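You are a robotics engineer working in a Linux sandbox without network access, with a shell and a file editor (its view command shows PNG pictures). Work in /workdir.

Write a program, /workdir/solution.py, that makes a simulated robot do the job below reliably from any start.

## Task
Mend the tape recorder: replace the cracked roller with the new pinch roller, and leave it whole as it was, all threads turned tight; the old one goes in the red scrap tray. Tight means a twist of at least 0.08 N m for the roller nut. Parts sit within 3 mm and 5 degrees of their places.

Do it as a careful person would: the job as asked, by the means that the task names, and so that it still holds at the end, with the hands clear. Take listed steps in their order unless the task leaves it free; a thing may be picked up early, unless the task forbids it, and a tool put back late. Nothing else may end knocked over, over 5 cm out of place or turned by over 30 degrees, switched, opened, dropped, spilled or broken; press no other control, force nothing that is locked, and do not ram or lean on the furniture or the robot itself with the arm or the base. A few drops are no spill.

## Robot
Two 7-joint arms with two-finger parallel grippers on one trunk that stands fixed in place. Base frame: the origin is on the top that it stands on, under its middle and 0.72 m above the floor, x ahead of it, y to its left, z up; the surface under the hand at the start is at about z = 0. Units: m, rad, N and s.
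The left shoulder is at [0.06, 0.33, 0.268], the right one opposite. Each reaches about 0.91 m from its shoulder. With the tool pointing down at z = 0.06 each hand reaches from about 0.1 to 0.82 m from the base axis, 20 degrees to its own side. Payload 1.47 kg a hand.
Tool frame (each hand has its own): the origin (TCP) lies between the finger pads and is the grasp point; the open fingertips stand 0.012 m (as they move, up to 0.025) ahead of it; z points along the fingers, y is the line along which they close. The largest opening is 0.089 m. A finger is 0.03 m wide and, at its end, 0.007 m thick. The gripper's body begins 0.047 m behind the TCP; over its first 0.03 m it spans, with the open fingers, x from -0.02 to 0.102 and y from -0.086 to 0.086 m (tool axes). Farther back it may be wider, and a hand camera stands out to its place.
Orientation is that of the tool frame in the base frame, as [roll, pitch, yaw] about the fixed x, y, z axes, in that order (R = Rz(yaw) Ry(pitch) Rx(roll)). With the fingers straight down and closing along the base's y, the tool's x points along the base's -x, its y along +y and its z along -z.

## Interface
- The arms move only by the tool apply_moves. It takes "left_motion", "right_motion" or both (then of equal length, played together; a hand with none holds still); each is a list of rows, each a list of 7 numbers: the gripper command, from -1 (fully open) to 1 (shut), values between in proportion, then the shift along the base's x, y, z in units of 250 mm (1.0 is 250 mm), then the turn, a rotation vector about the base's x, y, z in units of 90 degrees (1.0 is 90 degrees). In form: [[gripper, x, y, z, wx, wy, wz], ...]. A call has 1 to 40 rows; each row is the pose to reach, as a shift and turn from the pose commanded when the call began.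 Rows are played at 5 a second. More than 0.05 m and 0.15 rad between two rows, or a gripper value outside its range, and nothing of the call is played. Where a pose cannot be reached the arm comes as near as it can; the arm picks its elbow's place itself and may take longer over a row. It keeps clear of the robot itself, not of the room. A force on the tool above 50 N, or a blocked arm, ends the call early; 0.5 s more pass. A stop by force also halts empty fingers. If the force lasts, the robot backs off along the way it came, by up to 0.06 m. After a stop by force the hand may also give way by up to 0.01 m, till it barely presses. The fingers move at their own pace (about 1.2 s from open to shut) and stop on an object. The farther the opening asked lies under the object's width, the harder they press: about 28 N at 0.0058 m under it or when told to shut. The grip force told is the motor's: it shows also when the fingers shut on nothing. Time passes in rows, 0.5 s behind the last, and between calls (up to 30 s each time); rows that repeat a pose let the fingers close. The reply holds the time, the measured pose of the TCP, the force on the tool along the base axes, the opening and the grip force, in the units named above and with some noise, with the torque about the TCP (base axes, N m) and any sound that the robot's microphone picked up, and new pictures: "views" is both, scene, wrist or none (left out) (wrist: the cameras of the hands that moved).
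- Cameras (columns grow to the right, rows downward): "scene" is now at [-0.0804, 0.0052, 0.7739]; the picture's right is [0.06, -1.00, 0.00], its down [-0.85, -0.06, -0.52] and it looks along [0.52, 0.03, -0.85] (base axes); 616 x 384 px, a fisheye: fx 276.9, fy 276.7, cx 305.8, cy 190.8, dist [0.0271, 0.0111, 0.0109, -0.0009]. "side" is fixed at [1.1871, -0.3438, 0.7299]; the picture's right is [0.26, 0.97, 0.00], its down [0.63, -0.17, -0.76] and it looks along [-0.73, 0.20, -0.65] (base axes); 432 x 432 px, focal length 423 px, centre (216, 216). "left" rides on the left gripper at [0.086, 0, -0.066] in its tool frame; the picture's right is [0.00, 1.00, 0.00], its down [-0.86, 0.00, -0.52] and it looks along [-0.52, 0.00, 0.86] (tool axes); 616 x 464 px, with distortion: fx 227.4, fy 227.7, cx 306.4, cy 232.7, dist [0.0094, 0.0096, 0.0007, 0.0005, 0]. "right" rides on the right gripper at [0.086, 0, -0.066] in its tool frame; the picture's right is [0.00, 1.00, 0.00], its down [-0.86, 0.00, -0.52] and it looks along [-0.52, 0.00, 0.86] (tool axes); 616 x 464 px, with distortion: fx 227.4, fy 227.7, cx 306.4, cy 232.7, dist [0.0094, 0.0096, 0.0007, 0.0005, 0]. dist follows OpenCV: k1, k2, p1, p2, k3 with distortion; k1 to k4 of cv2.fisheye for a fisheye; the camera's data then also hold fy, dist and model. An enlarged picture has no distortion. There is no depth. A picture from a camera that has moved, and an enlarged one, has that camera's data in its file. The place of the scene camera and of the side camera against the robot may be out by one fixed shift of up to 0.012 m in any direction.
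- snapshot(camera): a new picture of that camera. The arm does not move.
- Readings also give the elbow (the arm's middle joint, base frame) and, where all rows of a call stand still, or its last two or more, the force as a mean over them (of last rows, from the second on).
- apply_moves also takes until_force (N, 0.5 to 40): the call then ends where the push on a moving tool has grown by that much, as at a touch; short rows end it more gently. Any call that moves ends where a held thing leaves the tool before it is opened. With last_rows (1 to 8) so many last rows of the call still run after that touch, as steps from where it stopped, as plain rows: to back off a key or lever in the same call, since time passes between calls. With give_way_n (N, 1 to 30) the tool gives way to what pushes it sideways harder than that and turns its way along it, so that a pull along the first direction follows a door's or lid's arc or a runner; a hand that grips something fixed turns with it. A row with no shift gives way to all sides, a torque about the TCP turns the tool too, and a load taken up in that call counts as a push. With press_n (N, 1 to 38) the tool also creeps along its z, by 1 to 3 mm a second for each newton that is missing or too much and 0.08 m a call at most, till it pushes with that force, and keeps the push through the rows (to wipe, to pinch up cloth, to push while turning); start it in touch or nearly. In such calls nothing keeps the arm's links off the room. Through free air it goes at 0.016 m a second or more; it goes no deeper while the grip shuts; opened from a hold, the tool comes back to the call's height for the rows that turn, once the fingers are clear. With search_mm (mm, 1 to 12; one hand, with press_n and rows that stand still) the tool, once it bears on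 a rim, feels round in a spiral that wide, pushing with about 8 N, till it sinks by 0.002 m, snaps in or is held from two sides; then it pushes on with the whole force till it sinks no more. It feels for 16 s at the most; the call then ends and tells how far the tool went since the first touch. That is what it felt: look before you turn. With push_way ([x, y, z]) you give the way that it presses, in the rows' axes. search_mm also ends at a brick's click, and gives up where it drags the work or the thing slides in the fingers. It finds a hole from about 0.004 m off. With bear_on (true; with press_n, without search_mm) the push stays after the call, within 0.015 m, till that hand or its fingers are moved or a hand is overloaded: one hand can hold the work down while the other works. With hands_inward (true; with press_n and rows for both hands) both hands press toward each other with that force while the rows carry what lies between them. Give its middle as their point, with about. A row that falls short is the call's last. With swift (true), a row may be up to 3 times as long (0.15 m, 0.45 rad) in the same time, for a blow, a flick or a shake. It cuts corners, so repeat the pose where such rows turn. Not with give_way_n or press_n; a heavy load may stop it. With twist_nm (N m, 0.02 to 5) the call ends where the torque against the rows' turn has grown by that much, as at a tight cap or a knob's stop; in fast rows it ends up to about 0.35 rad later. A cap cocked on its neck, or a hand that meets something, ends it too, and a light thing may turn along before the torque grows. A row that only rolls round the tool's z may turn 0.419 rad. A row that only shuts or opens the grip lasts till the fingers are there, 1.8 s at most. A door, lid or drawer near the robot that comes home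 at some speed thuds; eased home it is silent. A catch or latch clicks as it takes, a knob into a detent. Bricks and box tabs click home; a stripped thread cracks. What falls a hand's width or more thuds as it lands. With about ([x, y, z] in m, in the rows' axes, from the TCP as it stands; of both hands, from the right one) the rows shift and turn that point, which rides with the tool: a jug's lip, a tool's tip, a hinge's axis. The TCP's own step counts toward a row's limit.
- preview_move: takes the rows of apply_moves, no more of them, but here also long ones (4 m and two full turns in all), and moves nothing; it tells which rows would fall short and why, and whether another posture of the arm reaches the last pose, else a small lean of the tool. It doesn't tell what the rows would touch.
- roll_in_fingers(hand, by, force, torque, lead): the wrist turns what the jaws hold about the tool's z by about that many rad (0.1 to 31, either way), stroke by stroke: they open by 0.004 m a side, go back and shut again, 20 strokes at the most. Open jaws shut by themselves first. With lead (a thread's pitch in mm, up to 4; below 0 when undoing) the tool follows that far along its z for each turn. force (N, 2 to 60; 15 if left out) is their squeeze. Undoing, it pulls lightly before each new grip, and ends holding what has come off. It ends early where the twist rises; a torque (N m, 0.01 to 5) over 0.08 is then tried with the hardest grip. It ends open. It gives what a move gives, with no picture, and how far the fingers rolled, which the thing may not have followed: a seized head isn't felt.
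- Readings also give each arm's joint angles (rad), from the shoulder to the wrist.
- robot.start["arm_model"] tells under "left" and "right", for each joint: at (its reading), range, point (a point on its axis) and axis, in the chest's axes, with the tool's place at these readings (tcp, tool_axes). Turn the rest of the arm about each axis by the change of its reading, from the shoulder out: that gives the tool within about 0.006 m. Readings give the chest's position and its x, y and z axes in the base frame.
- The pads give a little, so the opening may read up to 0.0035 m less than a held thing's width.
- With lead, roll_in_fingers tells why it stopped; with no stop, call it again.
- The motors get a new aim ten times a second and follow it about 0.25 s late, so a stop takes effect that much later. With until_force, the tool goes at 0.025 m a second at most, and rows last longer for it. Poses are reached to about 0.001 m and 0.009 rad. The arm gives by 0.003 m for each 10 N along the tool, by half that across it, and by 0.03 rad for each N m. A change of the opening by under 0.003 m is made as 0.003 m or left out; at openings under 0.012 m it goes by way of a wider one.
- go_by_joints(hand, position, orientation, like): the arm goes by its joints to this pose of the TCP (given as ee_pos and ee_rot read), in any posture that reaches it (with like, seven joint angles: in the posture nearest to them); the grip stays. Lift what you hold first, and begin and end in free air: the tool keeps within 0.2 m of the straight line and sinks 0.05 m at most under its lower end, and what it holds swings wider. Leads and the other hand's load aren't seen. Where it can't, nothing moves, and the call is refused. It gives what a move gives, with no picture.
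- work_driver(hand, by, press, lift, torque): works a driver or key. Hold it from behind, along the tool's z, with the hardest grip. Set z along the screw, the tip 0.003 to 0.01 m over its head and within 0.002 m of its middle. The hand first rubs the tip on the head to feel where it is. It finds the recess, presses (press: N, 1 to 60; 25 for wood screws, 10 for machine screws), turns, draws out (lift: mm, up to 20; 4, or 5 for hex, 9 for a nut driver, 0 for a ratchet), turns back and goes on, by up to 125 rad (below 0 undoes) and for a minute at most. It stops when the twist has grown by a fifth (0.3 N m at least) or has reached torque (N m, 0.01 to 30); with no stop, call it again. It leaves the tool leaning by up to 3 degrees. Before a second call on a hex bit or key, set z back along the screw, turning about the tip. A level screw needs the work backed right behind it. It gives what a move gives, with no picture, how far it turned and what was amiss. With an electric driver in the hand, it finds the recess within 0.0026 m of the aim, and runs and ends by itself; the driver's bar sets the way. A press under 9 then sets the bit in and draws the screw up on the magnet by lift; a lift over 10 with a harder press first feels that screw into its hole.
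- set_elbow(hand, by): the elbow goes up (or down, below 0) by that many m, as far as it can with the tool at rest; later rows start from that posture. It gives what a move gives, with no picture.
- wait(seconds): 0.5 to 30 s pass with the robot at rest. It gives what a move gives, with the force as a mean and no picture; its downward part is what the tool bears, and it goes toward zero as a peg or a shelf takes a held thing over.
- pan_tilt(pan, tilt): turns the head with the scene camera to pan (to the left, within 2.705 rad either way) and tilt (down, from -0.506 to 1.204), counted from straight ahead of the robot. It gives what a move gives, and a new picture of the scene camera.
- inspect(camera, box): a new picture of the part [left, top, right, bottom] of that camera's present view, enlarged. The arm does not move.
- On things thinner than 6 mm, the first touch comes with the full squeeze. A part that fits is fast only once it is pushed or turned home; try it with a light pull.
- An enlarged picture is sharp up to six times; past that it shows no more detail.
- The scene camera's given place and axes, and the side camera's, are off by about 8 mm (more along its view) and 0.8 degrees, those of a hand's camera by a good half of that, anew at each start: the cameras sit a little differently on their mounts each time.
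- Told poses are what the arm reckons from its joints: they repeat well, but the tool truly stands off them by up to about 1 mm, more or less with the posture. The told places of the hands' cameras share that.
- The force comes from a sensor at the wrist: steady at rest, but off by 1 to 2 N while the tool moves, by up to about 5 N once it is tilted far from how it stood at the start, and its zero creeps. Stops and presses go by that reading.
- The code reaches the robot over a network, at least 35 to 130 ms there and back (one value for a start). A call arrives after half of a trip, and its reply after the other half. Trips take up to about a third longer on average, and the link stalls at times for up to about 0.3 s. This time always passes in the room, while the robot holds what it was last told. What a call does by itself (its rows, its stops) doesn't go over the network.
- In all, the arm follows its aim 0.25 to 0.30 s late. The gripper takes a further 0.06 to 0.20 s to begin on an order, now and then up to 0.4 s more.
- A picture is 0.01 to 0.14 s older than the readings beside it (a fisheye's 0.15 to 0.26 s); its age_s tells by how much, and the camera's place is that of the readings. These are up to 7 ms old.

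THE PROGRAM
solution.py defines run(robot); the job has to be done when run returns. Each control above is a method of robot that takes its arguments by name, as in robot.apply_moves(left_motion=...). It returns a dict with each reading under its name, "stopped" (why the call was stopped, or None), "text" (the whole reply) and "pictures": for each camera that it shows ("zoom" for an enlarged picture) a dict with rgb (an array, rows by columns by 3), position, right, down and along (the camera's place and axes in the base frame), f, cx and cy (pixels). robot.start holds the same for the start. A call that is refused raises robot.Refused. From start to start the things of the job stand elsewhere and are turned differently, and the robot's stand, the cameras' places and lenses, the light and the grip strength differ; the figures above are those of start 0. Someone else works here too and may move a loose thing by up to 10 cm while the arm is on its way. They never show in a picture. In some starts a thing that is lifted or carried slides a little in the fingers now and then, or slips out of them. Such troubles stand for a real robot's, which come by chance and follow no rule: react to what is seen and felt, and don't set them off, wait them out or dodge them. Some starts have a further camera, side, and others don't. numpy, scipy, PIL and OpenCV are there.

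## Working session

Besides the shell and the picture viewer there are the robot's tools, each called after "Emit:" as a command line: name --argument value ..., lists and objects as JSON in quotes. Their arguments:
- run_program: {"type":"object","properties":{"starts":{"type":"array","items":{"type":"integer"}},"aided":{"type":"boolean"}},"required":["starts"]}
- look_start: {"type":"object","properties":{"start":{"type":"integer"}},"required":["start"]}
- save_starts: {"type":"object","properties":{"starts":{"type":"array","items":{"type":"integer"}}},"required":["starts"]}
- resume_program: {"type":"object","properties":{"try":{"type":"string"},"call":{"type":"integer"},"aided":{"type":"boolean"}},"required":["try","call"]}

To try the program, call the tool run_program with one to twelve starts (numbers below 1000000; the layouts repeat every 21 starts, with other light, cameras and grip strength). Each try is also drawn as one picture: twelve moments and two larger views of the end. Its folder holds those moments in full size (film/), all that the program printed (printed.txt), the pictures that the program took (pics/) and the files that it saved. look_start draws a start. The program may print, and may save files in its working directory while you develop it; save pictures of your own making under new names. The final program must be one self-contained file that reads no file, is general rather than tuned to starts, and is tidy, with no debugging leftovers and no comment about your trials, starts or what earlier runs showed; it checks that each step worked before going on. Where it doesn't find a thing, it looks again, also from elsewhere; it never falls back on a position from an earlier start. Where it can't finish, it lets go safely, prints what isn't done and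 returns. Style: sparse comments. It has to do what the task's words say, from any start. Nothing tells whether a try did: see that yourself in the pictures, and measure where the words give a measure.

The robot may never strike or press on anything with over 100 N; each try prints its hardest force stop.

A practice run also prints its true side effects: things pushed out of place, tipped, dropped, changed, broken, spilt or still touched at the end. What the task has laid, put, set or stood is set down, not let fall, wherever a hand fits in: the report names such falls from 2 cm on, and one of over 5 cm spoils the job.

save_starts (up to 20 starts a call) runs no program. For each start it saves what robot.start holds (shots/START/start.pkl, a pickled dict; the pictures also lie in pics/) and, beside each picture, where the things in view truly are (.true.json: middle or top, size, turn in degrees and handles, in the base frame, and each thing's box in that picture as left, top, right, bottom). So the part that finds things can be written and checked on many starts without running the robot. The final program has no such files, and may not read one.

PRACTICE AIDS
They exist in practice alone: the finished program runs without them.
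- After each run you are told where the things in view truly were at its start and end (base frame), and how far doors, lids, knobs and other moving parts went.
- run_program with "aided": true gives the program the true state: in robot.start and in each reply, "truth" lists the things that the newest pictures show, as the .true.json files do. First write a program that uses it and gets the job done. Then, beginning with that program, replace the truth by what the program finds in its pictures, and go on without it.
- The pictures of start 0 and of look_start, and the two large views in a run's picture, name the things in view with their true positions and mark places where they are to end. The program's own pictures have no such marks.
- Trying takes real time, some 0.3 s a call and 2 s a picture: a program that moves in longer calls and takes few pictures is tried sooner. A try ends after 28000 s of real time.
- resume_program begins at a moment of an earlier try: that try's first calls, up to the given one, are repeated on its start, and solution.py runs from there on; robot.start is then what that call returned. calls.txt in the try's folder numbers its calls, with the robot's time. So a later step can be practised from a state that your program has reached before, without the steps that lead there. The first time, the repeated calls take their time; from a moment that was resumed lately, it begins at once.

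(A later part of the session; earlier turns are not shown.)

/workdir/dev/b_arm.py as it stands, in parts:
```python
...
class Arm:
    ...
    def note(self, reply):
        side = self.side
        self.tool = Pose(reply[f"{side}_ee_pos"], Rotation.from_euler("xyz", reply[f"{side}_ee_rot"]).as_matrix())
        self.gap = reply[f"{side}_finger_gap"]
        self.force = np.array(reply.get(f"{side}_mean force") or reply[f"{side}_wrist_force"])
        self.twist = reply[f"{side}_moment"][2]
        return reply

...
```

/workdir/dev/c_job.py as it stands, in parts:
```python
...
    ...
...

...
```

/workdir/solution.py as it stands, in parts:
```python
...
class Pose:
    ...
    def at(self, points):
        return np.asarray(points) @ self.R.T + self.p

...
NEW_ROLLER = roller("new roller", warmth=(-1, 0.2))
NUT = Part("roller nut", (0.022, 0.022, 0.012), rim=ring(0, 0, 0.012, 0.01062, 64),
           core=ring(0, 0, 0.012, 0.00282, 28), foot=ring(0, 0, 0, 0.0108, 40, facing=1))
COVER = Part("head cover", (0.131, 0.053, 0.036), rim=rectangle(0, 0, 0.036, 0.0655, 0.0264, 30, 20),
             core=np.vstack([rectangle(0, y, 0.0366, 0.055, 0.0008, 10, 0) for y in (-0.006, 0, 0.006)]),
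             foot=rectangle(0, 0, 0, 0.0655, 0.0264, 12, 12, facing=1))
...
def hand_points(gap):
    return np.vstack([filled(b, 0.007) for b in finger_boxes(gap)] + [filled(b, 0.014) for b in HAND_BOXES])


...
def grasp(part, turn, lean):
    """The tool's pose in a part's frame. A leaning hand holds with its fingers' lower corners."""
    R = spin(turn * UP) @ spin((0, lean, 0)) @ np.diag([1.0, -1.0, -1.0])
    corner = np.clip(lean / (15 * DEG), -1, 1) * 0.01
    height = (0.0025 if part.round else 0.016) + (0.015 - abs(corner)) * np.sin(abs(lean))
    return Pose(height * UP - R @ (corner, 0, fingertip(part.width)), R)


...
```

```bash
        reply = self.note(self.robot.roll_in_fingers(hand=self.side, **options))
        self.aim, self.opening = self.tool, self.gap
        return reply["stopped"] or ""

    def park(self):
        rest = np.array([0.36, np.sign(self.shoulder[1]) * 0.38, 0.4])
        self.move(self.aim.raised(max(0, 0.3 - self.aim.p[2])), pointing_down(rest, self.bearing(rest)))
E
cat > dev/c_job.py <<'E'


# ---------------------------------------------------------------- the bench

TURNS = np.arange(0, 360, 7.5) * DEG
LEANS = np.array([0, -7, 7, -14, 14, -21, 21, -28, 28, -35, 35]) * DEG
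LOOKOUTS = [(0, -0.04), (-0.24, 0), (0.24, 0), (-0.12, -0.2), (0.12, -0.2), (-0.12, 0.15), (0.12, 0.15),
            (-0.36, -0.12), (0.36, -0.12)]


class Bench:
    """Finds and handles the things with one hand. places holds their poses in the recorder's frame."""

    def __init__(self, robot):
        self.robot = robot
        self.arms = [Arm(robot, side) for side in ("left", "right")]
        self.arm = self.recorder = self.lens = self.held = self.grip = None
        self.mount, self.places = Pose(), {}

    # -- seeing

    def place_of(self, part):
        return self.arm.tool @ self.grip if part is self.held else self.recorder @ self.places[part]

    def view(self, picture, sought=None, told=None):
        blinds = [(self.arm.tool, b) for b in [PALM, *finger_boxes(self.arm.gap)]]
        blinds.append((self.recorder, CASE))
        for part in self.places:
            if part is not sought and (part is self.held or part is COVER):
                blinds.append((self.place_of(part), part.box))
        return View(picture, self.mount, blinds, told)

    def snapshot(self, sought=None):
        side = self.arm.side
        picture = self.arm.note(self.robot.snapshot(camera=side))["pictures"][side]
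        self.lens = picture, self.arm.tool.inv() @ camera_pose(picture)
        return self.view(picture, sought)

    def outlook(self, sought):
        """What the hand's camera covers from where it is now, without a new picture."""
        picture, in_tool = self.lens
        return self.view(picture, sought, self.arm.tool @ in_tool)

    def close_up(self, part, pose):
        if not part.round:
            return self.snapshot(part)
        outlook, middle = self.outlook(part), pose.at(part.box.mean(0))
        size = np.array(outlook.rgb.shape[1::-1])
        half = size / 2 * max(1 / 6, 0.06 / outlook.pixel_at(middle) / size[0])
        centre = np.clip(outlook.project(middle), half, size - half)
        frame = np.round([*(centre - half), *(centre + half)]).astype(int).tolist()
        return self.view(self.robot.inspect(camera=self.arm.side, box=frame)["pictures"]["zoom"], part)

    def confirm(self, part, guess):
        """Look closely for a part near guess. Gives its pose, or None."""
        view = self.close_up(part, guess)
        if part.round:
            (_, pose), = sweep(view, part.face, guess.p, 0.012, 0.0004)
        else:
            (_, pose), = sweep(view, part.face, guess.p, 0.012, 0.001, guess.yaw + np.arange(-10, 11) * DEG)
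        tilt, turn = (0 if part is TRAY else 0.1), (0 if part.round else 0.05)
        best, most = None, 0.55
        for start in (pose, guess):
            pose = fit([view], part.edges, start, (0.005, 0.005, 0.001 + tilt / 20, tilt, tilt, turn), 0.002)
            (shown, rim), (_, core) = (view.agreement(placed(e, pose)) for e in (part.rim, part.core))
            if shown > 0.4 and min(rim, core) > 0.35 and (rim + core) / 2 > most:
                best, most = pose, (rim + core) / 2
        if best and part.tint:
            points, low, high = part.tint
            if not low <= view.warmth(best.at(points)) <= high:
                return None
        return best

    def sightings(self, part, view):
        """The likeliest poses of a part in a wide picture."""
        cell, yaws = (0.001, [0.0]) if part.round else (0.002, np.arange(-90, 90, 3) * DEG)
        if part in self.places:
            yaws = np.add(yaws, self.place_of(part).yaw)
        below = self.arm.tool.p * (1, 1, 0) + BOARD_TOP * UP
        found = sweep(view, part.face, below, 0.24, cell, yaws, 3)
        if part is not TRAY:
            for level in (DECK_TOP + 0.002, NUT_SEAT.p[2]):
                found += sweep(view, part.face, self.recorder.p + level * UP, 0.15, cell, yaws, 2)
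        return [pose for score, pose in sorted(found, key=lambda pair: -pair[0])[:3] if score > 0.3]

    def vantage(self, point, height, wrist=0.0):
        """A pose at that height that points at point, leaning outward as far as the reach needs."""
        bearing = self.arm.bearing(point)
        outward = spin(bearing * UP)[:, 0]
        for lean in np.arange(0, 50, 5) * DEG:
            rise = height - point[2]
            pose = pointing_down(point + rise * (UP - np.tan(lean) * outward), bearing + wrist,
                                 lean * np.cross(outward, UP))
            if self.arm.reaches(pose):
                break
        return pose

    def search(self, part, start):
        lookouts = sorted((self.recorder @ flat(x, y) for x, y in LOOKOUTS), key=lambda p: apart(p, start))
        for height, wrist in ((0.21, 0.0), (0.26, 100 * DEG), (0.24, -100 * DEG)):
            for lookout in [start, *lookouts]:
                self.travel(self.vantage(lookout.p, height, wrist), exact=False)
                for guess in self.sightings(part, self.snapshot(part)):
                    pose = self.confirm(part, guess)
                    if pose:
                        return pose
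        raise Setback(f"the {part.name} was not found")

    def find(self, part, lookout=None):
        """Where a part is now. Looks first where it was last, or else from the lookout."""
        pose = None
        if part in self.places:
            last = self.place_of(part)
            outlook, top = self.outlook(part), last.at(part.rim[:, :3])
            if apart(last, self.arm.tool) > 0.09 or outlook.shows(top).mean() < 0.6:
                self.travel(self.vantage(last.p, max(0.18, last.p[2] + 0.08)), exact=False)
            pose = self.confirm(part, last)
        else:
            last = self.recorder @ flat(*lookout)
        pose = pose or self.search(part, last)
        if pose.tilt < 4 * DEG:
            pose = flat(*pose.p, pose.yaw)
        self.places[part] = self.recorder.inv() @ pose
        return pose

    def recorder_edges(self):
        covered = apart(self.places[COVER], COVER_SEAT) < 0.01 and self.held is not COVER
        return np.vstack([DECK_EDGES, KEY_EDGES, placed(COVER.rim, self.places[COVER]) if covered else PLATE_EDGES])

    def spot_recorder(self):
        """The recorder's rough pose, by the head's camera."""
        edges = np.vstack([DECK_EDGES, placed(COVER.rim, COVER_SEAT), BOARD_EDGES])
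        for pan, tilt in ((0, 0.95), (0.45, 0.9), (-0.45, 0.9), (0, 0.6)):
            view = View(self.robot.pan_tilt(pan=pan, tilt=tilt)["pictures"]["scene"])
            centre = spin(pan * UP) @ (0.47, 0, 0)
            (score, pose), = sweep(view, edges, centre, 0.35, 0.004, np.arange(0, 360, 3) * DEG)
            if score > 0.42:
                return pose
        raise Setback("the tape recorder was not found")

    def survey(self):
        """Find the recorder, choose a hand and fit its camera's mount from views all round."""
        for arm in self.arms:
            arm.opening = FULL_GAP
            arm.park()
        self.recorder, self.mount, self.places = self.spot_recorder(), Pose(), {COVER: COVER_SEAT}
        ends = self.recorder.at([(-0.24, -0.05, 0), (0.24, 0, 0)])
        self.arm = min(self.arms, key=lambda arm: np.linalg.norm(ends - arm.shoulder, axis=1).max())
        edges, views, poses = self.recorder_edges(), [], []
        for wrist, height in ((0, 0.25), (-120, 0.22), (-40, 0.17), (40, 0.22), (120, 0.17)):
            self.travel(self.vantage(self.recorder.at((0, -0.03, DECK_TOP)), height, wrist * DEG), exact=False)
            view = self.snapshot(COVER)
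            view.blinds = [blind for blind in view.blinds if blind[1] is not CASE]
            pose = self.track(view, edges, 0.02)
            if pose:
                self.recorder = flat(*pose.p[:2], 0, pose.yaw)
                views.append(view)
                poses.append(pose)
        if len(views) < 4:
            raise Setback("the hand's camera did not make out the tape recorder")
        equations = np.vstack([np.hstack([np.eye(3)[:, :2], -view.told.R]) for view in views])
        x, y, *shift = np.linalg.lstsq(equations, np.hstack([pose.p for pose in poses]), rcond=None)[0]
        for view in views:
            view.mount = Pose(shift)
        self.recorder = fit(views, edges, flat(x, y, 0, poses[-1].yaw), (0.01, 0.01, 0, 0, 0, 0.05), 0.004,
                            mount_play=(0.01, 0.01, 0.01, 0.02, 0.02, 0.02))
        self.mount = views[0].mount
        if min(view.agreement(placed(edges, self.recorder))[1] for view in views) < 0.45:
            raise Setback("the views of the tape recorder do not agree")

    def track(self, view, edges, play):
        """The recorder's pose in a picture, sought near the known one and then farther off."""
        pose = self.recorder
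        for far in (False, True):
            if far:
                (_, pose), = sweep(view, edges, pose.p * (1, 1, 0), 0.12, 0.002,
                                   self.recorder.yaw + np.arange(-30, 31, 1.5) * DEG)
            pose = fit([view], edges, pose, (0.02, 0.02, play, 0, 0, 0.05), 0.003 + play / 4)
            shown, fitting = view.agreement(placed(edges, pose))
            if shown > 0.25 and fitting > 0.55:
                return pose
        return None

    def refit(self):
        pose = self.track(self.snapshot(self.held is not COVER and COVER), self.recorder_edges(), 0.002)
        if not pose:
            raise Setback("the tape recorder was not made out")
        self.recorder = pose

    def measure_grip(self):
        """See how the held part sits in the fingers. Tells whether that worked."""
        pose = self.confirm(self.held, self.place_of(self.held))
        if pose:
            self.grip = self.arm.tool.inv() @ pose
        return pose is not None

    # -- planning

    def obstacles(self, but):
        solids = [(self.recorder, b) for b in [CASE, *FITTINGS]]
        for part in self.places:
            if part is not but:
                solids += [(self.place_of(part), b) for b in (TRAY_SOLIDS if part is TRAY else [part.box])]
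        return solids

    def crowding(self, points, but):
        """Grows as sets of points come near to things or into them."""
        cost = 0
        for pose, corners in self.obstacles(but):
            room = distance_to_box(pose.local(points), corners).min(-1)
            cost = cost + np.maximum(0, 1 - room / 0.012) ** 2 + 5 * (room < 0.0005)
        return cost

    def roomiest(self, tools, part, extra=None):
        """The index of the tool pose that suits the arm and leaves the open hand the most room."""
        arm, costs = self.arm, {}
        points = hand_points(open_gap(part))
        now = arm.posture(arm.aim)[2]
        for i, tool in enumerate(tools):
            if arm.reaches(tool) and arm.reaches(self.overhead(tool)):
                wrist = arm.posture(tool)[2]
                costs[i] = 2 * tool.tilt + 0.04 * wrist ** 2 + 0.03 * abs(wrist - now) + (extra[i] if extra else 0)
        best, least = None, np.inf
        for i in sorted(costs, key=costs.get):
            if costs[i] < least:
                cost = costs[i] + self.crowding(tools[i].at(points), part)
                if cost < least:
                    best, least = i, cost
        if best is None:
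            raise Setback(f"the {part.name} or its place is out of reach")
        return best

    def overhead(self, tool):
        """The pose over tool at which hand and load pass over the recorder."""
        hang = 0.03
        if self.held:
            hang = max(hang, tool.p[2] - (tool @ self.grip).at(filled(self.held.box, 1))[:, 2].min())
        return tool.raised(max(0, 0.133 + hang - tool.p[2]))

    # -- moving

    def check_hold(self):
        part = self.held
        if part and self.arm.gap < part.width - 0.006:
            self.let_go()
            raise Setback(f"the {part.name} slipped out of the fingers")

    def move(self, *goals, exact=True, **options):
        arrived = self.arm.move(*goals, **options)
        if not arrived and self.held:
            self.arm.set_fingers(0)
        self.check_hold()
        if exact and not arrived:
            raise Setback("the hand did not get to its place")

    def travel(self, goal, exact=True):
        aim = self.arm.aim
        if apart(aim, goal) > 0.006 or np.linalg.norm(spin_of(goal.R @ aim.R.T)) > 0.1:
            above = self.overhead(goal)
            self.move(self.overhead(aim), above, exact=exact)
            if above.p[2] - goal.p[2] < 0.001 or apart(self.arm.tool, goal) > 0.01:
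                return
        self.move(goal, exact=exact)

    def feel(self, goal, force, step=0.002):
        stopped = self.arm.feel(goal, force, step)
        self.check_hold()
        return stopped

    def straddle(self, part, leans=LEANS):
        """Bring the open fingers round a part, looking at it again just before."""
        arm, place = self.arm, self.place_of(part)
        turns = TURNS if part.round else (0, np.pi)
        grasps = [grasp(part, turn, lean) for turn in turns for lean in leans]
        for _ in range(4):
            tool = place @ grasps[self.roomiest([place @ g for g in grasps], part)]
            arm.opening = open_gap(part)
            self.travel(tool.raised(0.036))
            planned, place = place, self.find(part)
            if np.linalg.norm(place.p - planned.p) < 0.004:
                break
        else:
            raise Setback(f"the {part.name} does not stay in one place")
        tool = tool.moved(place.p - planned.p, (0 if part.round else wrap(place.yaw - planned.yaw)) * UP)
        self.travel(tool.raised(0.036))
        if self.feel(tool, 5, 0.004) and arm.tool.p[2] > tool.p[2] + 0.003:
            raise Setback(f"the fingers met something on their way round the {part.name}")

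    def clasp(self, part):
        self.arm.set_fingers(0)
        if not -0.004 < self.arm.gap - part.width < 0.003:
            raise Setback(f"the {part.name} is not between the fingers")
        self.held, self.grip = part, self.arm.tool.inv() @ self.place_of(part)

    def take(self, part):
        self.straddle(part)
        self.clasp(part)
        self.move(self.arm.aim.raised(0.03), step=0.004)

    def let_go(self):
        part, self.places[self.held] = self.held, self.recorder.inv() @ self.place_of(self.held)
        self.held = None
        self.arm.set_fingers(open_gap(part))

    def bring(self, targets, height, extra=None):
        """Hold the part at that height over the best of its target poses; gives that target.

        Targets are in the recorder's frame. The grip is measured there, as the part may have slid.
        """
        for _ in range(3):
            tools = [self.recorder @ target @ self.grip.inv() for target in targets]
            best = self.roomiest(tools, self.held, extra)
            self.travel(tools[best].raised(height))
            if not self.measure_grip():
                break
            if (self.place_of(self.held).R[2, 2] > np.cos(6 * DEG)
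                    and apart(self.place_of(self.held), self.recorder @ targets[best]) < 0.005):
                break
        return targets[best]

    def tool_for(self, target):
        """The tool pose that brings the held part to a target in the recorder's frame."""
        goal, now = self.recorder @ target, self.place_of(self.held)
        if self.held.round:
            goal.R = spin(swing(now.R[:, 2], UP)) @ now.R
        return goal @ self.grip.inv()

    def underside(self):
        """The height of the held part's underside."""
        return self.recorder.local(self.place_of(self.held).p)[2]

    def set_down(self, spots):
        """Set the held part down on the roomiest spot, the earlier ones preferred, and look at it."""
        part, targets, extra = self.held, [], []
        body = filled(part.box + [[0, 0, 0.012], [0, 0, 0]], 0.01)
        for rank, spot in enumerate(spots):
            cost = 0.15 * rank + self.crowding((self.recorder @ spot).at(body), part)
            for turn in TURNS[::2] if part.round else (0, np.pi):
                targets.append(spot @ flat(0, 0, 0, turn))
                extra.append(cost)
        target = self.bring(targets, 0.03, extra)
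        tool = self.tool_for(target)
        self.move(tool.raised(0.025))
        touched = self.feel(tool.raised(-0.012), 3, 0.0015)
        if not touched or self.underside() > target.p[2] + 0.005:
            raise Setback(f"the place for the {part.name} is not free")
        self.let_go()
        self.move(self.arm.aim.raised(0.045), step=0.015)
        self.find(part)

    def set_aside(self):
        if self.held is COVER:
            self.set_down([flat(x, y, BOARD_TOP) for x in (0.245, -0.245) for y in (0.075, -0.075, 0)])
        else:
            self.set_down([flat(x, -0.04, DECK_TOP) for x in (0.105, -0.105)])

    def thread(self, seat):
        """Lower the held part over the spindle until it rests, and let go."""
        part, arm = self.held, self.arm
        top = flat(*seat.p[:2], SPINDLE_TOP)
        self.bring([top @ flat(0, 0, seat.p[2] - SPINDLE_TOP, turn) for turn in TURNS],
                   SPINDLE_TOP + 0.008 - seat.p[2])
        for dx, dy in 0.001 * np.array([(0, 0), (0, 0), (1, 0), (-1, 0), (0, 1), (0, -1)]):
            self.refit()
            if not self.measure_grip():
                raise Setback(f"the {part.name} was not made out in the fingers")
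            tool = self.tool_for(top @ flat(dx, dy))
            self.move(tool.raised(0.003))
            self.feel(tool.raised(-0.0085), 8, 0.0005)
            if self.underside() < SPINDLE_TOP - 0.004:
                break
            self.move(tool.raised(0.008))
        else:
            raise Setback(f"the {part.name} does not go over the spindle")
        if self.underside() > seat.p[2] + 0.01:
            self.feel(arm.aim.raised(seat.p[2] - 0.003 - self.underside()), 6, 0.001)
        self.let_go()


# ---------------------------------------------------------------- the job

class Repair(Bench):
    """Each step first sees how things stand, so it can be taken up again after a setback."""

    def on_spindle(self, part):
        return apart(self.places[part], NUT_SEAT) < 0.0025 and self.places[part].p[2] < SPINDLE_TOP - 0.002

    def seated(self, part, seat, play):
        place = self.places[part]
        return apart(place, seat) < 0.002 and abs(place.p[2] - seat.p[2]) < play and place.tilt < 3 * DEG

    def look_at_spindle(self):
        self.travel(self.vantage(self.recorder.at(NUT_SEAT.p), 0.18), exact=False)
        self.refit()

    def remove_cover(self):
        self.find(TRAY, lookout=(0.24, 0))
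        self.find(COVER)
        if self.places[COVER].p[2] > 0.03:
            self.take(COVER)
            self.set_aside()

    def remove_nut(self):
        self.look_at_spindle()
        self.places.setdefault(NUT, NUT_SEAT)
        self.find(NUT)
        if apart(self.places[NUT], NUT_SEAT) > 0.03:
            return
        if self.on_spindle(NUT):
            self.straddle(NUT, leans=[0])
            self.unscrew()
        else:
            self.take(NUT)
        self.set_aside()

    def unscrew(self):
        grip = self.arm.tool.inv() @ self.place_of(NUT)
        for _ in range(6):
            if "come off" in self.arm.roll(by=-31, lead=-0.8, force=30):
                self.arm.opening, self.held, self.grip = 0, NUT, grip
                self.check_hold()
                self.measure_grip()
                if self.feel(self.arm.aim.raised(0.012), 8, 0.001):
                    self.let_go()
                    raise Setback("the nut still hangs on its thread")
                return
            self.centre_on_nut()
        raise Setback("the nut does not come off")

    def centre_on_nut(self):
        """Set the open fingers round the nut again, as it has moved along its thread."""
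        nut = self.confirm(NUT, self.place_of(NUT))
        if not nut or apart(nut, self.recorder @ NUT_SEAT) > 0.003:
            raise Setback("the nut is not on the spindle")
        self.places[NUT] = flat(*self.recorder.local(nut.p))
        height = max(nut.p[2], self.recorder.at(NUT_SEAT.p)[2]) + grasp(NUT, 0, 0).p[2]
        self.move(pointing_down((*nut.p[:2], height), self.arm.tool.yaw))

    def scrap_old_roller(self):
        if OLD_ROLLER not in self.places:
            self.places[OLD_ROLLER] = ROLLER_SEAT
        for _ in range(2):
            self.find(TRAY)
            self.find(OLD_ROLLER)
            if self.in_tray():
                return
            self.take(OLD_ROLLER)
            self.travel(self.vantage(self.place_of(TRAY).p, 0.17), exact=False)
            self.find(TRAY)
            self.set_down([self.places[TRAY] @ flat(0, 0, TRAY_FLOOR)])
        raise Setback("the cracked roller does not lie in the tray")

    def in_tray(self):
        x, y, z = np.abs(self.places[TRAY].local(self.places[OLD_ROLLER].p))
        return x < 0.04 and y < 0.03 and z < 0.012

    def fit_new_roller(self):
        self.find(NEW_ROLLER, lookout=(-0.22, -0.04))
        if not self.on_spindle(NEW_ROLLER):
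            self.take(NEW_ROLLER)
            self.thread(ROLLER_SEAT)
            self.move(self.arm.aim.raised(0.045), step=0.015)
            self.find(NEW_ROLLER)
        if not self.seated(NEW_ROLLER, ROLLER_SEAT, 0.002):
            raise Setback("the new roller does not sit on its collar")

    def fit_nut(self):
        self.find(NUT)
        if self.on_spindle(NUT):
            self.straddle(NUT, leans=[0])
        else:
            self.take(NUT)
            self.thread(NUT_SEAT)
        for _ in range(6):
            self.centre_on_nut()
            if "twist" in self.arm.roll(by=31, lead=0.8, force=20, torque=0.12):
                self.centre_on_nut()
                if self.seated(NUT, NUT_SEAT, 0.001) and self.nut_is_tight():
                    self.move(self.arm.aim.raised(0.04), step=0.015)
                    return
        raise Setback("the nut does not turn down tight")

    def nut_is_tight(self):
        """Twist the nut by hand and read the torque that it stands."""
        arm = self.arm
        self.move(pointing_down(arm.aim.p, self.arm.bearing(arm.aim.p) + np.clip(arm.posture(arm.aim)[2], -1, 2)))
        idle = arm.twist
        arm.set_fingers(0)
        for _ in range(20):
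            arm.play([arm.aim.moved(0, -0.01 * UP)] * 2)
            if arm.twist - idle >= 0.115:
                break
        tight = arm.twist - idle >= 0.1
        arm.set_fingers(open_gap(NUT))
        return tight

    def fit_cover(self):
        self.find(COVER)
        self.take(COVER)
        seat = self.bring([COVER_SEAT], 0.04)
        self.refit()
        tool = self.tool_for(seat)
        self.move(tool.raised(0.036))
        self.feel(tool.raised(-0.002), 4, 0.0015)
        if self.underside() > seat.p[2] + 0.004:
            raise Setback("the cover does not go over the heads")
        self.press_home()
        self.let_go()
        self.move(self.arm.aim.raised(0.05), step=0.015)
        self.refit()
        self.find(COVER)
        if not self.seated(COVER, COVER_SEAT, 0.001):
            raise Setback("the cover does not sit in its place")

    def press_home(self):
        """Press in small steps, giving way to sideways forces, until the cover snaps in."""
        arm = self.arm
        idle, snapped = arm.force, False
        for _ in range(14):
            push = arm.force - idle
            if snapped or push[2] > 34 or self.underside() < COVER_SEAT.p[2] - 0.004:
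                break
            arm.play([arm.aim.moved([*0.00012 * push[:2], -0.0018])] * 3)
            snapped = "snap" in arm.reply["text"]
        arm.play(arm.line(arm.aim, arm.tool, 0.004) + [arm.tool] * 2)
        if not snapped:
            raise Setback("the cover did not snap in")

    def recover(self):
        """Put down what is held and lift the hand clear."""
        if not self.arm:
            return
        if self.held:
            self.move(self.overhead(self.arm.aim), exact=False)
            self.set_aside()
        self.arm.set_fingers(max(self.arm.gap + 0.006, 0.035))
        self.move(self.overhead(self.arm.aim), exact=False)

    def attempt(self, step):
        for tries in range(6):
            try:
                if tries:
                    self.recover()
                step()
                return True
            except (Setback, self.robot.Refused) as setback:
                print(f"setback: {setback}")
        return False

    def leave(self):
        if self.held:
            self.arm.feel(self.arm.aim.raised(-self.underside() - 0.005), 3, 0.005)
            self.let_go()
        if self.arm:
            self.arm.park()


def run(robot):
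    repair = Repair(robot)
    steps = [("find the tape recorder", repair.survey),
             ("take the head cover off", repair.remove_cover),
             ("take the roller nut off", repair.remove_nut),
             ("put the cracked roller in the scrap tray", repair.scrap_old_roller),
             ("fit the new roller", repair.fit_new_roller),
             ("screw the roller nut tight", repair.fit_nut),
             ("press the head cover on", repair.fit_cover)]
    while steps and repair.attempt(steps[0][1]):
        print("done:", steps.pop(0)[0])
    repair.leave()
    for text, _ in steps:
        print("NOT DONE:", text)
E
cat > dev/z_debug.py <<'E'


# ---- dev only
import time as _time, traceback as _tb
np.set_printoptions(precision=1, suppress=True, linewidth=200)
_run = run
class _Log:
    def __init__(s, r): s._r = r; s.start = r.start; s.Refused = r.Refused; s.n = 0; s.truth = None
    def __getattr__(s, name):
        def call(**k):
            r = getattr(s._r, name)(**k); s.n += 1
            side = k.get('hand') or ('left' if 'left_motion' in k else 'right' if 'right_motion' in k else None)
            if r.get('truth'): s.truth = r['truth']
            if side:
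                extra = [l[:200] for l in r['text'].split('\n') if not (l.startswith(('left_', 'right_', 'time_s', 'chest', 'head pan')) or 'joints allow' in l or 'changed by as much' in l)]
                rows = k.get(side + '_motion')
                opts = {a: b for a, b in k.items() if not a.endswith('motion') and a != 'hand'}
                p = np.array(r[side + '_ee_pos'])
                if _J and _J[0].recorder: p = _J[0].recorder.local(p)
                print(f"   #{s.n} t={r['time_s']} {name[:4]} {len(rows) if rows else ''} {opts or ''} p={p*1000} F={r[side+'_wrist_force']} Mz={r[side+'_moment'][2]} gap={r[side+'_finger_gap']} j7={r[side+'_joint angles'][6]}", extra or '')
            return r
        return call
_J = []
def _truth(j, part):
    nm = {'new roller': 'pinch roller', 'scrap tray': 'red scrap tray'}.get(part.name, part.name)
    return [(j.recorder.local(t['centre']) * 1000, t.get('tilt')) for t in (j.robot.truth or []) if t['name'] == nm and 'centre' in t]
_confirm = Bench.confirm
def confirm(self, part, guess):
    got = []
    _a = View.agreement
    def ag(v, e):
        r = _a(v, e); got.append((round(float(r[0]), 2), round(float(r[1]), 2))); return r
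    _w = View.warmth
    def wa(v, e):
        r = _w(v, e); got.append(round(float(r), 2)); return r
    View.agreement, View.warmth = ag, wa
    pose = _confirm(self, part, guess)
    View.agreement, View.warmth = _a, _w
    L = self.recorder.local
    extra = ''
    if pose and part is self.held:
        g = self.arm.tool.inv() @ pose; extra = f"grip {g.p*1000} {swing(-UP, g.R[:, 2])/DEG}"
    print(f"  #{self.robot.n} confirm {part.name} guess {L(guess.p)*1000} ->", pose and f"{L(pose.p)*1000} tilt {pose.tilt/DEG:.1f} yaw {wrap(pose.yaw-self.recorder.yaw)/DEG:.1f}", got, extra, _truth(self, part) or '')
    return pose
Bench.confirm = confirm
_track = Bench.track
def track(self, view, edges, play):
    pose = _track(self, view, edges, play)
    print(f"  #{self.robot.n} track", pose and f"{pose.p*1000} {pose.yaw/DEG:.2f} {np.round(view.agreement(placed(edges, pose)), 2).tolist()}")
    return pose
Bench.track = track
_sweep = sweep
def sweep(view, edges, centre, radius, *a):
    r = _sweep(view, edges, centre, radius, *a)
    if radius > 0.05: print('    sweep', [(round(float(s), 2), (_J[0].recorder.local(p.p) if _J[0].recorder else p.p).round(3).tolist()) for s, p in r])
    return r
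_survey = Bench.survey
def survey(self):
    _survey(self); print('  survey', self.arm.side, self.recorder.p * 1000, round(self.recorder.yaw / DEG, 2), 'mount', self.mount.p * 1000, spin_of(self.mount.R) / DEG * 10)
Bench.survey = survey
_roomiest = Bench.roomiest
def roomiest(self, tools, part, extra=None):
    t = _time.process_time(); i = _roomiest(self, tools, part, extra); T = tools[i]
    print(f"  plan {part.name} p={self.recorder.local(T.p)*1000} yaw_r={wrap(self.arm.posture(T)[1]-self.recorder.yaw)/DEG:.0f} wrist={self.arm.posture(T)[2]/DEG:.0f} tilt={T.tilt/DEG:.0f} crowd={self.crowding(T.at(hand_points(open_gap(part))), part):.2f} extra={extra and round(float(extra[i]),2)} cpu={_time.process_time()-t:.1f}")
    return i
Bench.roomiest = roomiest
_init = Bench.__init__
def init(self, robot): _init(self, robot); _J[:] = [self]
Bench.__init__ = init
def run(robot):
    _J.clear(); t = _time.time()
    try: _run(_Log(robot))
    except Exception: _tb.print_exc(file=__import__('sys').stdout)
    print('real', round(_time.time() - t))
E
cat > dev/mk.sh <<'E'
#!/bin/sh
cd /workdir
if [ "$1" = final ]; then cat dev/a_vision.py dev/b_arm.py dev/c_job.py > solution.py; else cat dev/a_vision.py dev/b_arm.py dev/c_job.py dev/z_debug.py > solution.py; fi
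python3 -c "import ast;ast.parse(open('/workdir/solution.py').read())" && wc -l solution.py
E
chmod +x dev/mk.sh; dev/mk.sh; python3 -c "
import json,glob
print([ (t['name'],list(t)) for t in json.load(open(glob.glob('/workdir/shots/1/pics/*scene.true.json')[0]))][:12])" 2>&1 | cut -c1-900; python3 -c "
exec(open('/workdir/solution.py').read())
print(len(hand_points(0.04)), grasp(NUT,0,0).p, grasp(COVER,0,0).p, grasp(NEW_ROLLER,0,0.25).p, grasp(NEW_ROLLER,0,0.25).at([[.015,0,.0252],[-.015,0,.0252]]))"
```

```text
1127 solution.py
Traceback (most recent call last):
  File "<string>", line 3, in <module>
    print([ (t['name'],list(t)) for t in json.load(open(glob.glob('/workdir/shots/1/pics/*scene.true.json')[0]))][:12])
             ~^^^^^^^^
TypeError: string indices must be integers, not 'str'
1881 [0. 0. 0.] [0. 0. 0.] [-0.  0.  0.] [[ 0.  0.  0.]
 [-0.  0.  0.]]
```

```bash
cd /workdir; head -c 900 shots/1/pics/*scene.true.json; echo; python3 -c "
exec(open('/workdir/solution.py').read())
np.set_printoptions(precision=4)
print(len(hand_points(0.04)), grasp(NUT,0,0).p, grasp(COVER,0,0).p, grasp(NEW_ROLLER,0,0.25).p, grasp(NEW_ROLLER,0,0.25).at([[.015,0,.0252],[-.015,0,.0252]]))"; wc -l dev/*_*.py
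```

```text
{"time_s": 0.0, "things": [{"name": "tape recorder", "centre": [0.466, 0.133, 0.061], "size": [0.29, 0.25, 0.106], "yaw": 174.0, "tilt": 0, "foot_top_z": [0.008, 0.114], "box": [333, 77, 448, 185]}, {"name": "pinch roller", "centre": [0.686, 0.172, 0.014], "size": [0.028, 0.028, 0.012], "yaw": 174.0, "tilt": 0, "foot_top_z": [0.008, 0.02]}, {"name": "head cover", "centre": [0.472, 0.191, 0.101], "size": [0.131, 0.053, 0.036], "yaw": 174.0, "tilt": 0, "foot_top_z": [0.083, 0.119], "box": [360, 87, 402, 129]}, {"name": "red scrap tray inside", "top": [0.226, 0.197, 0.012], "size": [0.1, 0.08], "yaw": 174.0}, {"name": "red scrap tray", "centre": [0.226, 0.197, 0.019], "size": [0.11, 0.09, 0.022], "yaw": 174.0, "tilt": 0, "foot_top_z": [0.008, 0.03], "box": [311, 153, 355, 196]}, {"name": "repair board", "centre": [0.466, 0.133, 0.004], "size": [0.66, 0.26, 0.008], "yaw": 174.0, "tilt": 0, "
1881 [0.     0.     0.0279] [0.     0.     0.0386] [-0.003   0.      0.0306] [[ 0.0053  0.      0.0025]
 [-0.0238  0.      0.0099]]
  390 dev/a_vision.py
  320 dev/a_vision_old.py
   92 dev/b_arm.py
  571 dev/c_job.py
   74 dev/z_debug.py
 1447 total
```

Emit:
run_program --starts '[1]' --aided true

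```text
start 1: the program ran to its end; ended at 19 s after 7 calls; force stops 0; side effects: none; picture: runs/018_start1/film.png
truly, at the start (base frame, m): tape recorder middle [0.466, 0.133, 0.061], turned 174.0 degrees; pinch roller middle [0.686, 0.172, 0.014], turned 174.0 degrees; head cover middle [0.472, 0.191, 0.101], turned 174.0 degrees; red scrap tray inside top [0.226, 0.197, 0.012], turned 174.0 degrees; red scrap tray middle [0.226, 0.197, 0.019], turned 174.0 degrees; repair board middle [0.466, 0.133, 0.004], turned 174.0 degrees; recorder leaflet middle [0.579, -0.248, 0.107], turned 163.0 degrees
truly, at the end (base frame, m): tape recorder middle [0.466, 0.133, 0.061], turned 174.0 degrees; pinch roller middle [0.686, 0.172, 0.014], turned 174.0 degrees; head cover middle [0.472, 0.191, 0.101], turned 174.0 degrees; red scrap tray inside top [0.226, 0.197, 0.012], turned 174.0 degrees; repair board middle [0.466, 0.133, 0.004], turned 174.0 degrees; red scrap tray middle [0.226, 0.197, 0.019], turned 174.0 degrees; recorder leaflet middle [0.579, -0.248, 0.107], turned 163.0 degrees
   #1 t=4.6 appl 20  p=[365.1 364.5 380. ] F=[0.0, -0.1, -0.2] Mz=0.0 gap=0.089 j7=-0.541 
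   #2 t=6.4 appl 6  p=[359.7 379.7 400. ] F=[0.1, 0.1, 0.0] Mz=0.0 gap=0.089 j7=0.038 
   #3 t=11.0 appl 20  p=[ 365.3 -312.2  386.9] F=[-0.1, 0.0, 0.1] Mz=0.0 gap=0.089 j7=-0.48 
   #4 t=12.8 appl 6  p=[ 360.  -380.2  399.9] F=[0.1, -0.1, 0.2] Mz=0.0 gap=0.089 j7=-0.003 
    sweep [(0.69, [0.442, 0.132, 0.0])]
   #6 t=19.3 appl 9  p=[ -0.2 -29.9 249.6] F=[-0.2, 0.1, -0.1] Mz=0.0 gap=0.089 j7=-0.033 
Traceback (most recent call last):
  File "solution.py", line 1125, in run
    try: _run(_Log(robot))
         ~~~~^^^^^^^^^^^^^
  File "solution.py", line 1049, in run
    while steps and repair.attempt(steps[0][1]):
                    ~~~~~~~~~~~~~~^^^^^^^^^^^^^
  File "solution.py", line 1026, in attempt
    step()
    ~~~~^^
  File "solution.py", line 1112, in survey
    _survey(self); print('  survey', self.arm.side, self.recorder.p * 1000, round(self.recorder.yaw / DEG, 2), 'mount', self.mount.p * 1000, spin_of(self.mount.R) / DEG * 10)
    ~~~~~~~^^^^^^
  File "solution.py", line 634, in survey
    view = self.snapshot(COVER)
  File "solution.py", line 517, in snapshot
    picture = self.arm.note(self.robot.snapshot(camera=side))["pictures"][side]
              ~~~~~~~~~~~~~^^^^^^^^^^^^^^^^^^^^^^^^^^^^^^^^^^
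  File "solution.py", line 409, in note
    self.tool = Pose(reply[f"{side}_ee_pos"], Rotation.from_euler("xyz", reply[f"{side}_ee_rot"]).as_matrix())
                     ~~~~~^^^^^^^^^^^^^^^^^^
KeyError: 'left_ee_pos'
real 32
```

```bash
cd /workdir; python3 - <<'E'
s=open('dev/c_job.py').read()
s=s.replace('picture = self.arm.note(self.robot.snapshot(camera=side))["pictures"][side]','picture = self.robot.snapshot(camera=side)["pictures"][side]')
open('dev/c_job.py','w').write(s)
s=open('dev/z_debug.py').read()
s=s.replace("s.truth = r['truth']","s.truth = r['truth']['things'] if isinstance(r['truth'], dict) else r['truth']")
open('dev/z_debug.py','w').write(s)
E
dev/mk.sh
```

```text
1127 solution.py
```

Emit:
run_program --starts '[1]' --aided true

```text
start 1: the program ran to its end; ended at 579 s after 169 calls; force stops 0; side effects: none; picture: runs/019_start1/film.png
truly, at the start (base frame, m): tape recorder middle [0.466, 0.133, 0.061], turned 174.0 degrees; pinch roller middle [0.686, 0.172, 0.014], turned 174.0 degrees; head cover middle [0.472, 0.191, 0.101], turned 174.0 degrees; red scrap tray inside top [0.226, 0.197, 0.012], turned 174.0 degrees; red scrap tray middle [0.226, 0.197, 0.019], turned 174.0 degrees; repair board middle [0.466, 0.133, 0.004], turned 174.0 degrees; recorder leaflet middle [0.579, -0.248, 0.107], turned 163.0 degrees
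truly, at the end (base frame, m): tape recorder middle [0.466, 0.133, 0.061], turned 174.0 degrees; pinch roller middle [0.437, 0.198, 0.095], turned 112.0 degrees; roller nut middle [0.437, 0.198, 0.108], turned -17.0 degrees; head cover middle [0.472, 0.191, 0.101], turned 174.0 degrees; cracked roller middle [0.229, 0.197, 0.018], turned 154.0 degrees; red scrap tray inside top [0.226, 0.197, 0.012], turned 174.0 degrees; recorder leaflet middle [0.579, -0.248, 0.107], turned 163.0 degrees; red scrap tray middle [0.226, 0.197, 0.019], turned 174.0 degrees
0)]
   #147 t=544.6 appl 2  p=[248.3  73.9  82.3] F=[0.1, -0.1, -0.7] Mz=0.01 gap=0.0717 j7=0.599 
   #148 t=547.0 appl 9 {'until_force': 5} p=[249.1  74.7  46.7] F=[0.2, -0.2, -0.5] Mz=0.01 gap=0.0717 j7=0.646 
   #149 t=548.8 appl 3  p=[249.1  74.8  46.9] F=[-0.2, -0.1, -0.3] Mz=0.01 gap=0.0528 j7=0.644 
   #150 t=551.2 appl 9  p=[249.3  74.7  76.3] F=[0.2, -0.2, -1.0] Mz=0.0 gap=0.0528 j7=0.607 
  plan head cover p=[ -0.1 -57.5 122.1] yaw_r=180 wrist=13 tilt=0 crowd=0.00 extra=None cpu=0.0
   #151 t=554.2 appl 12  p=[ -0.7 -57.7 172.1] F=[-0.1, -0.1, -0.7] Mz=0.01 gap=0.0528 j7=0.222 
   #152 t=555.2 appl 2  p=[ -0.  -57.2 162.5] F=[0.0, -0.1, -0.6] Mz=0.01 gap=0.0528 j7=0.225 
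  #153 confirm head cover guess [  0.1 -57.7 123.4] -> [  0.1 -57.  123. ] tilt 0.7 yaw 0.3 [(0.7, 0.71), (0.9, 0.98), (0.63, 0.95), (0.8, 1.0)] grip [-0.1  0.1 39.5] [ 0.2  0.8 -0. ] [(array([  0.2, -57.8, 142.1]), 0)]
  #154 track [466.7 132.7   0. ] 174.67 [0.37, 0.82]
   #155 t=556.5 appl 2  p=[  0.2 -58.2 158.4] F=[0.2, -0.4, -0.8] Mz=0.01 gap=0.0528 j7=0.223 
   #156 t=562.5 appl 26 {'until_force': 4} p=[ -0.7 -58.8 123.5] F=[-0.3, -0.5, 0.4] Mz=0.0 gap=0.0528 j7=0.222 
   #157 t=563.7 appl 3  p=[ -0.9 -58.6 123.3] F=[-2.4, 0.2, 4.0] Mz=0.01 gap=0.0528 j7=0.227 
   #158 t=564.9 appl 3  p=[ -0.9 -58.6 123.2] F=[-3.8, 0.7, 5.9] Mz=0.01 gap=0.0528 j7=0.229 
   #159 t=566.1 appl 3  p=[ -0.4 -58.  123. ] F=[-3.8, 0.8, 9.3] Mz=0.01 gap=0.0528 j7=0.234 
   #160 t=567.3 appl 3  p=[ -0.5 -58.  122.9] F=[-4.8, 1.4, 11.4] Mz=0.01 gap=0.0528 j7=0.234 
   #161 t=568.5 appl 3  p=[ -0.5 -58.1 122.8] F=[-4.4, 0.5, 14.3] Mz=0.02 gap=0.0528 j7=0.232 
   #162 t=569.7 appl 3  p=[ -0.7 -58.2 122.6] F=[-6.0, 0.7, 18.3] Mz=0.02 gap=0.0528 j7=0.229 
   #163 t=570.9 appl 3  p=[ -0.4 -58.2 121.8] F=[-7.7, 1.3, 21.3] Mz=0.03 gap=0.0528 j7=0.234 ['heard: snap']
   #164 t=572.5 appl 5  p=[ -0.4 -58.1 121.8] F=[-0.9, 2.2, 0.6] Mz=-0.03 gap=0.0528 j7=0.234 
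   #165 t=574.1 appl 3  p=[ -0.4 -57.3 121.9] F=[0.5, -0.1, -0.4] Mz=0.01 gap=0.071 j7=0.234 
   #166 t=575.7 appl 5  p=[ -0.6 -57.4 171.9] F=[0.3, -0.3, -0.6] Mz=0.0 gap=0.071 j7=0.209 
  #167 track [467.3 132.7   0.1] 174.65 [0.82, 0.86]
  #168 confirm head cover guess [ -0.2 -57.9  82.3] -> [  0.5 -57.8  82.7] tilt 0.4 yaw 0.0 [(1.0, 0.97), (1.0, 1.0), (1.0, 0.97), (1.0, 1.0)]  [(array([  0.8, -58.5, 100.9]), 0)]
done: press the head cover on
   #169 t=579.1 appl 12  p=[ 130.4 -236.3  400.1] F=[0.6, 0.3, -0.6] Mz=0.01 gap=0.071 j7=0.016 
real 1066
```

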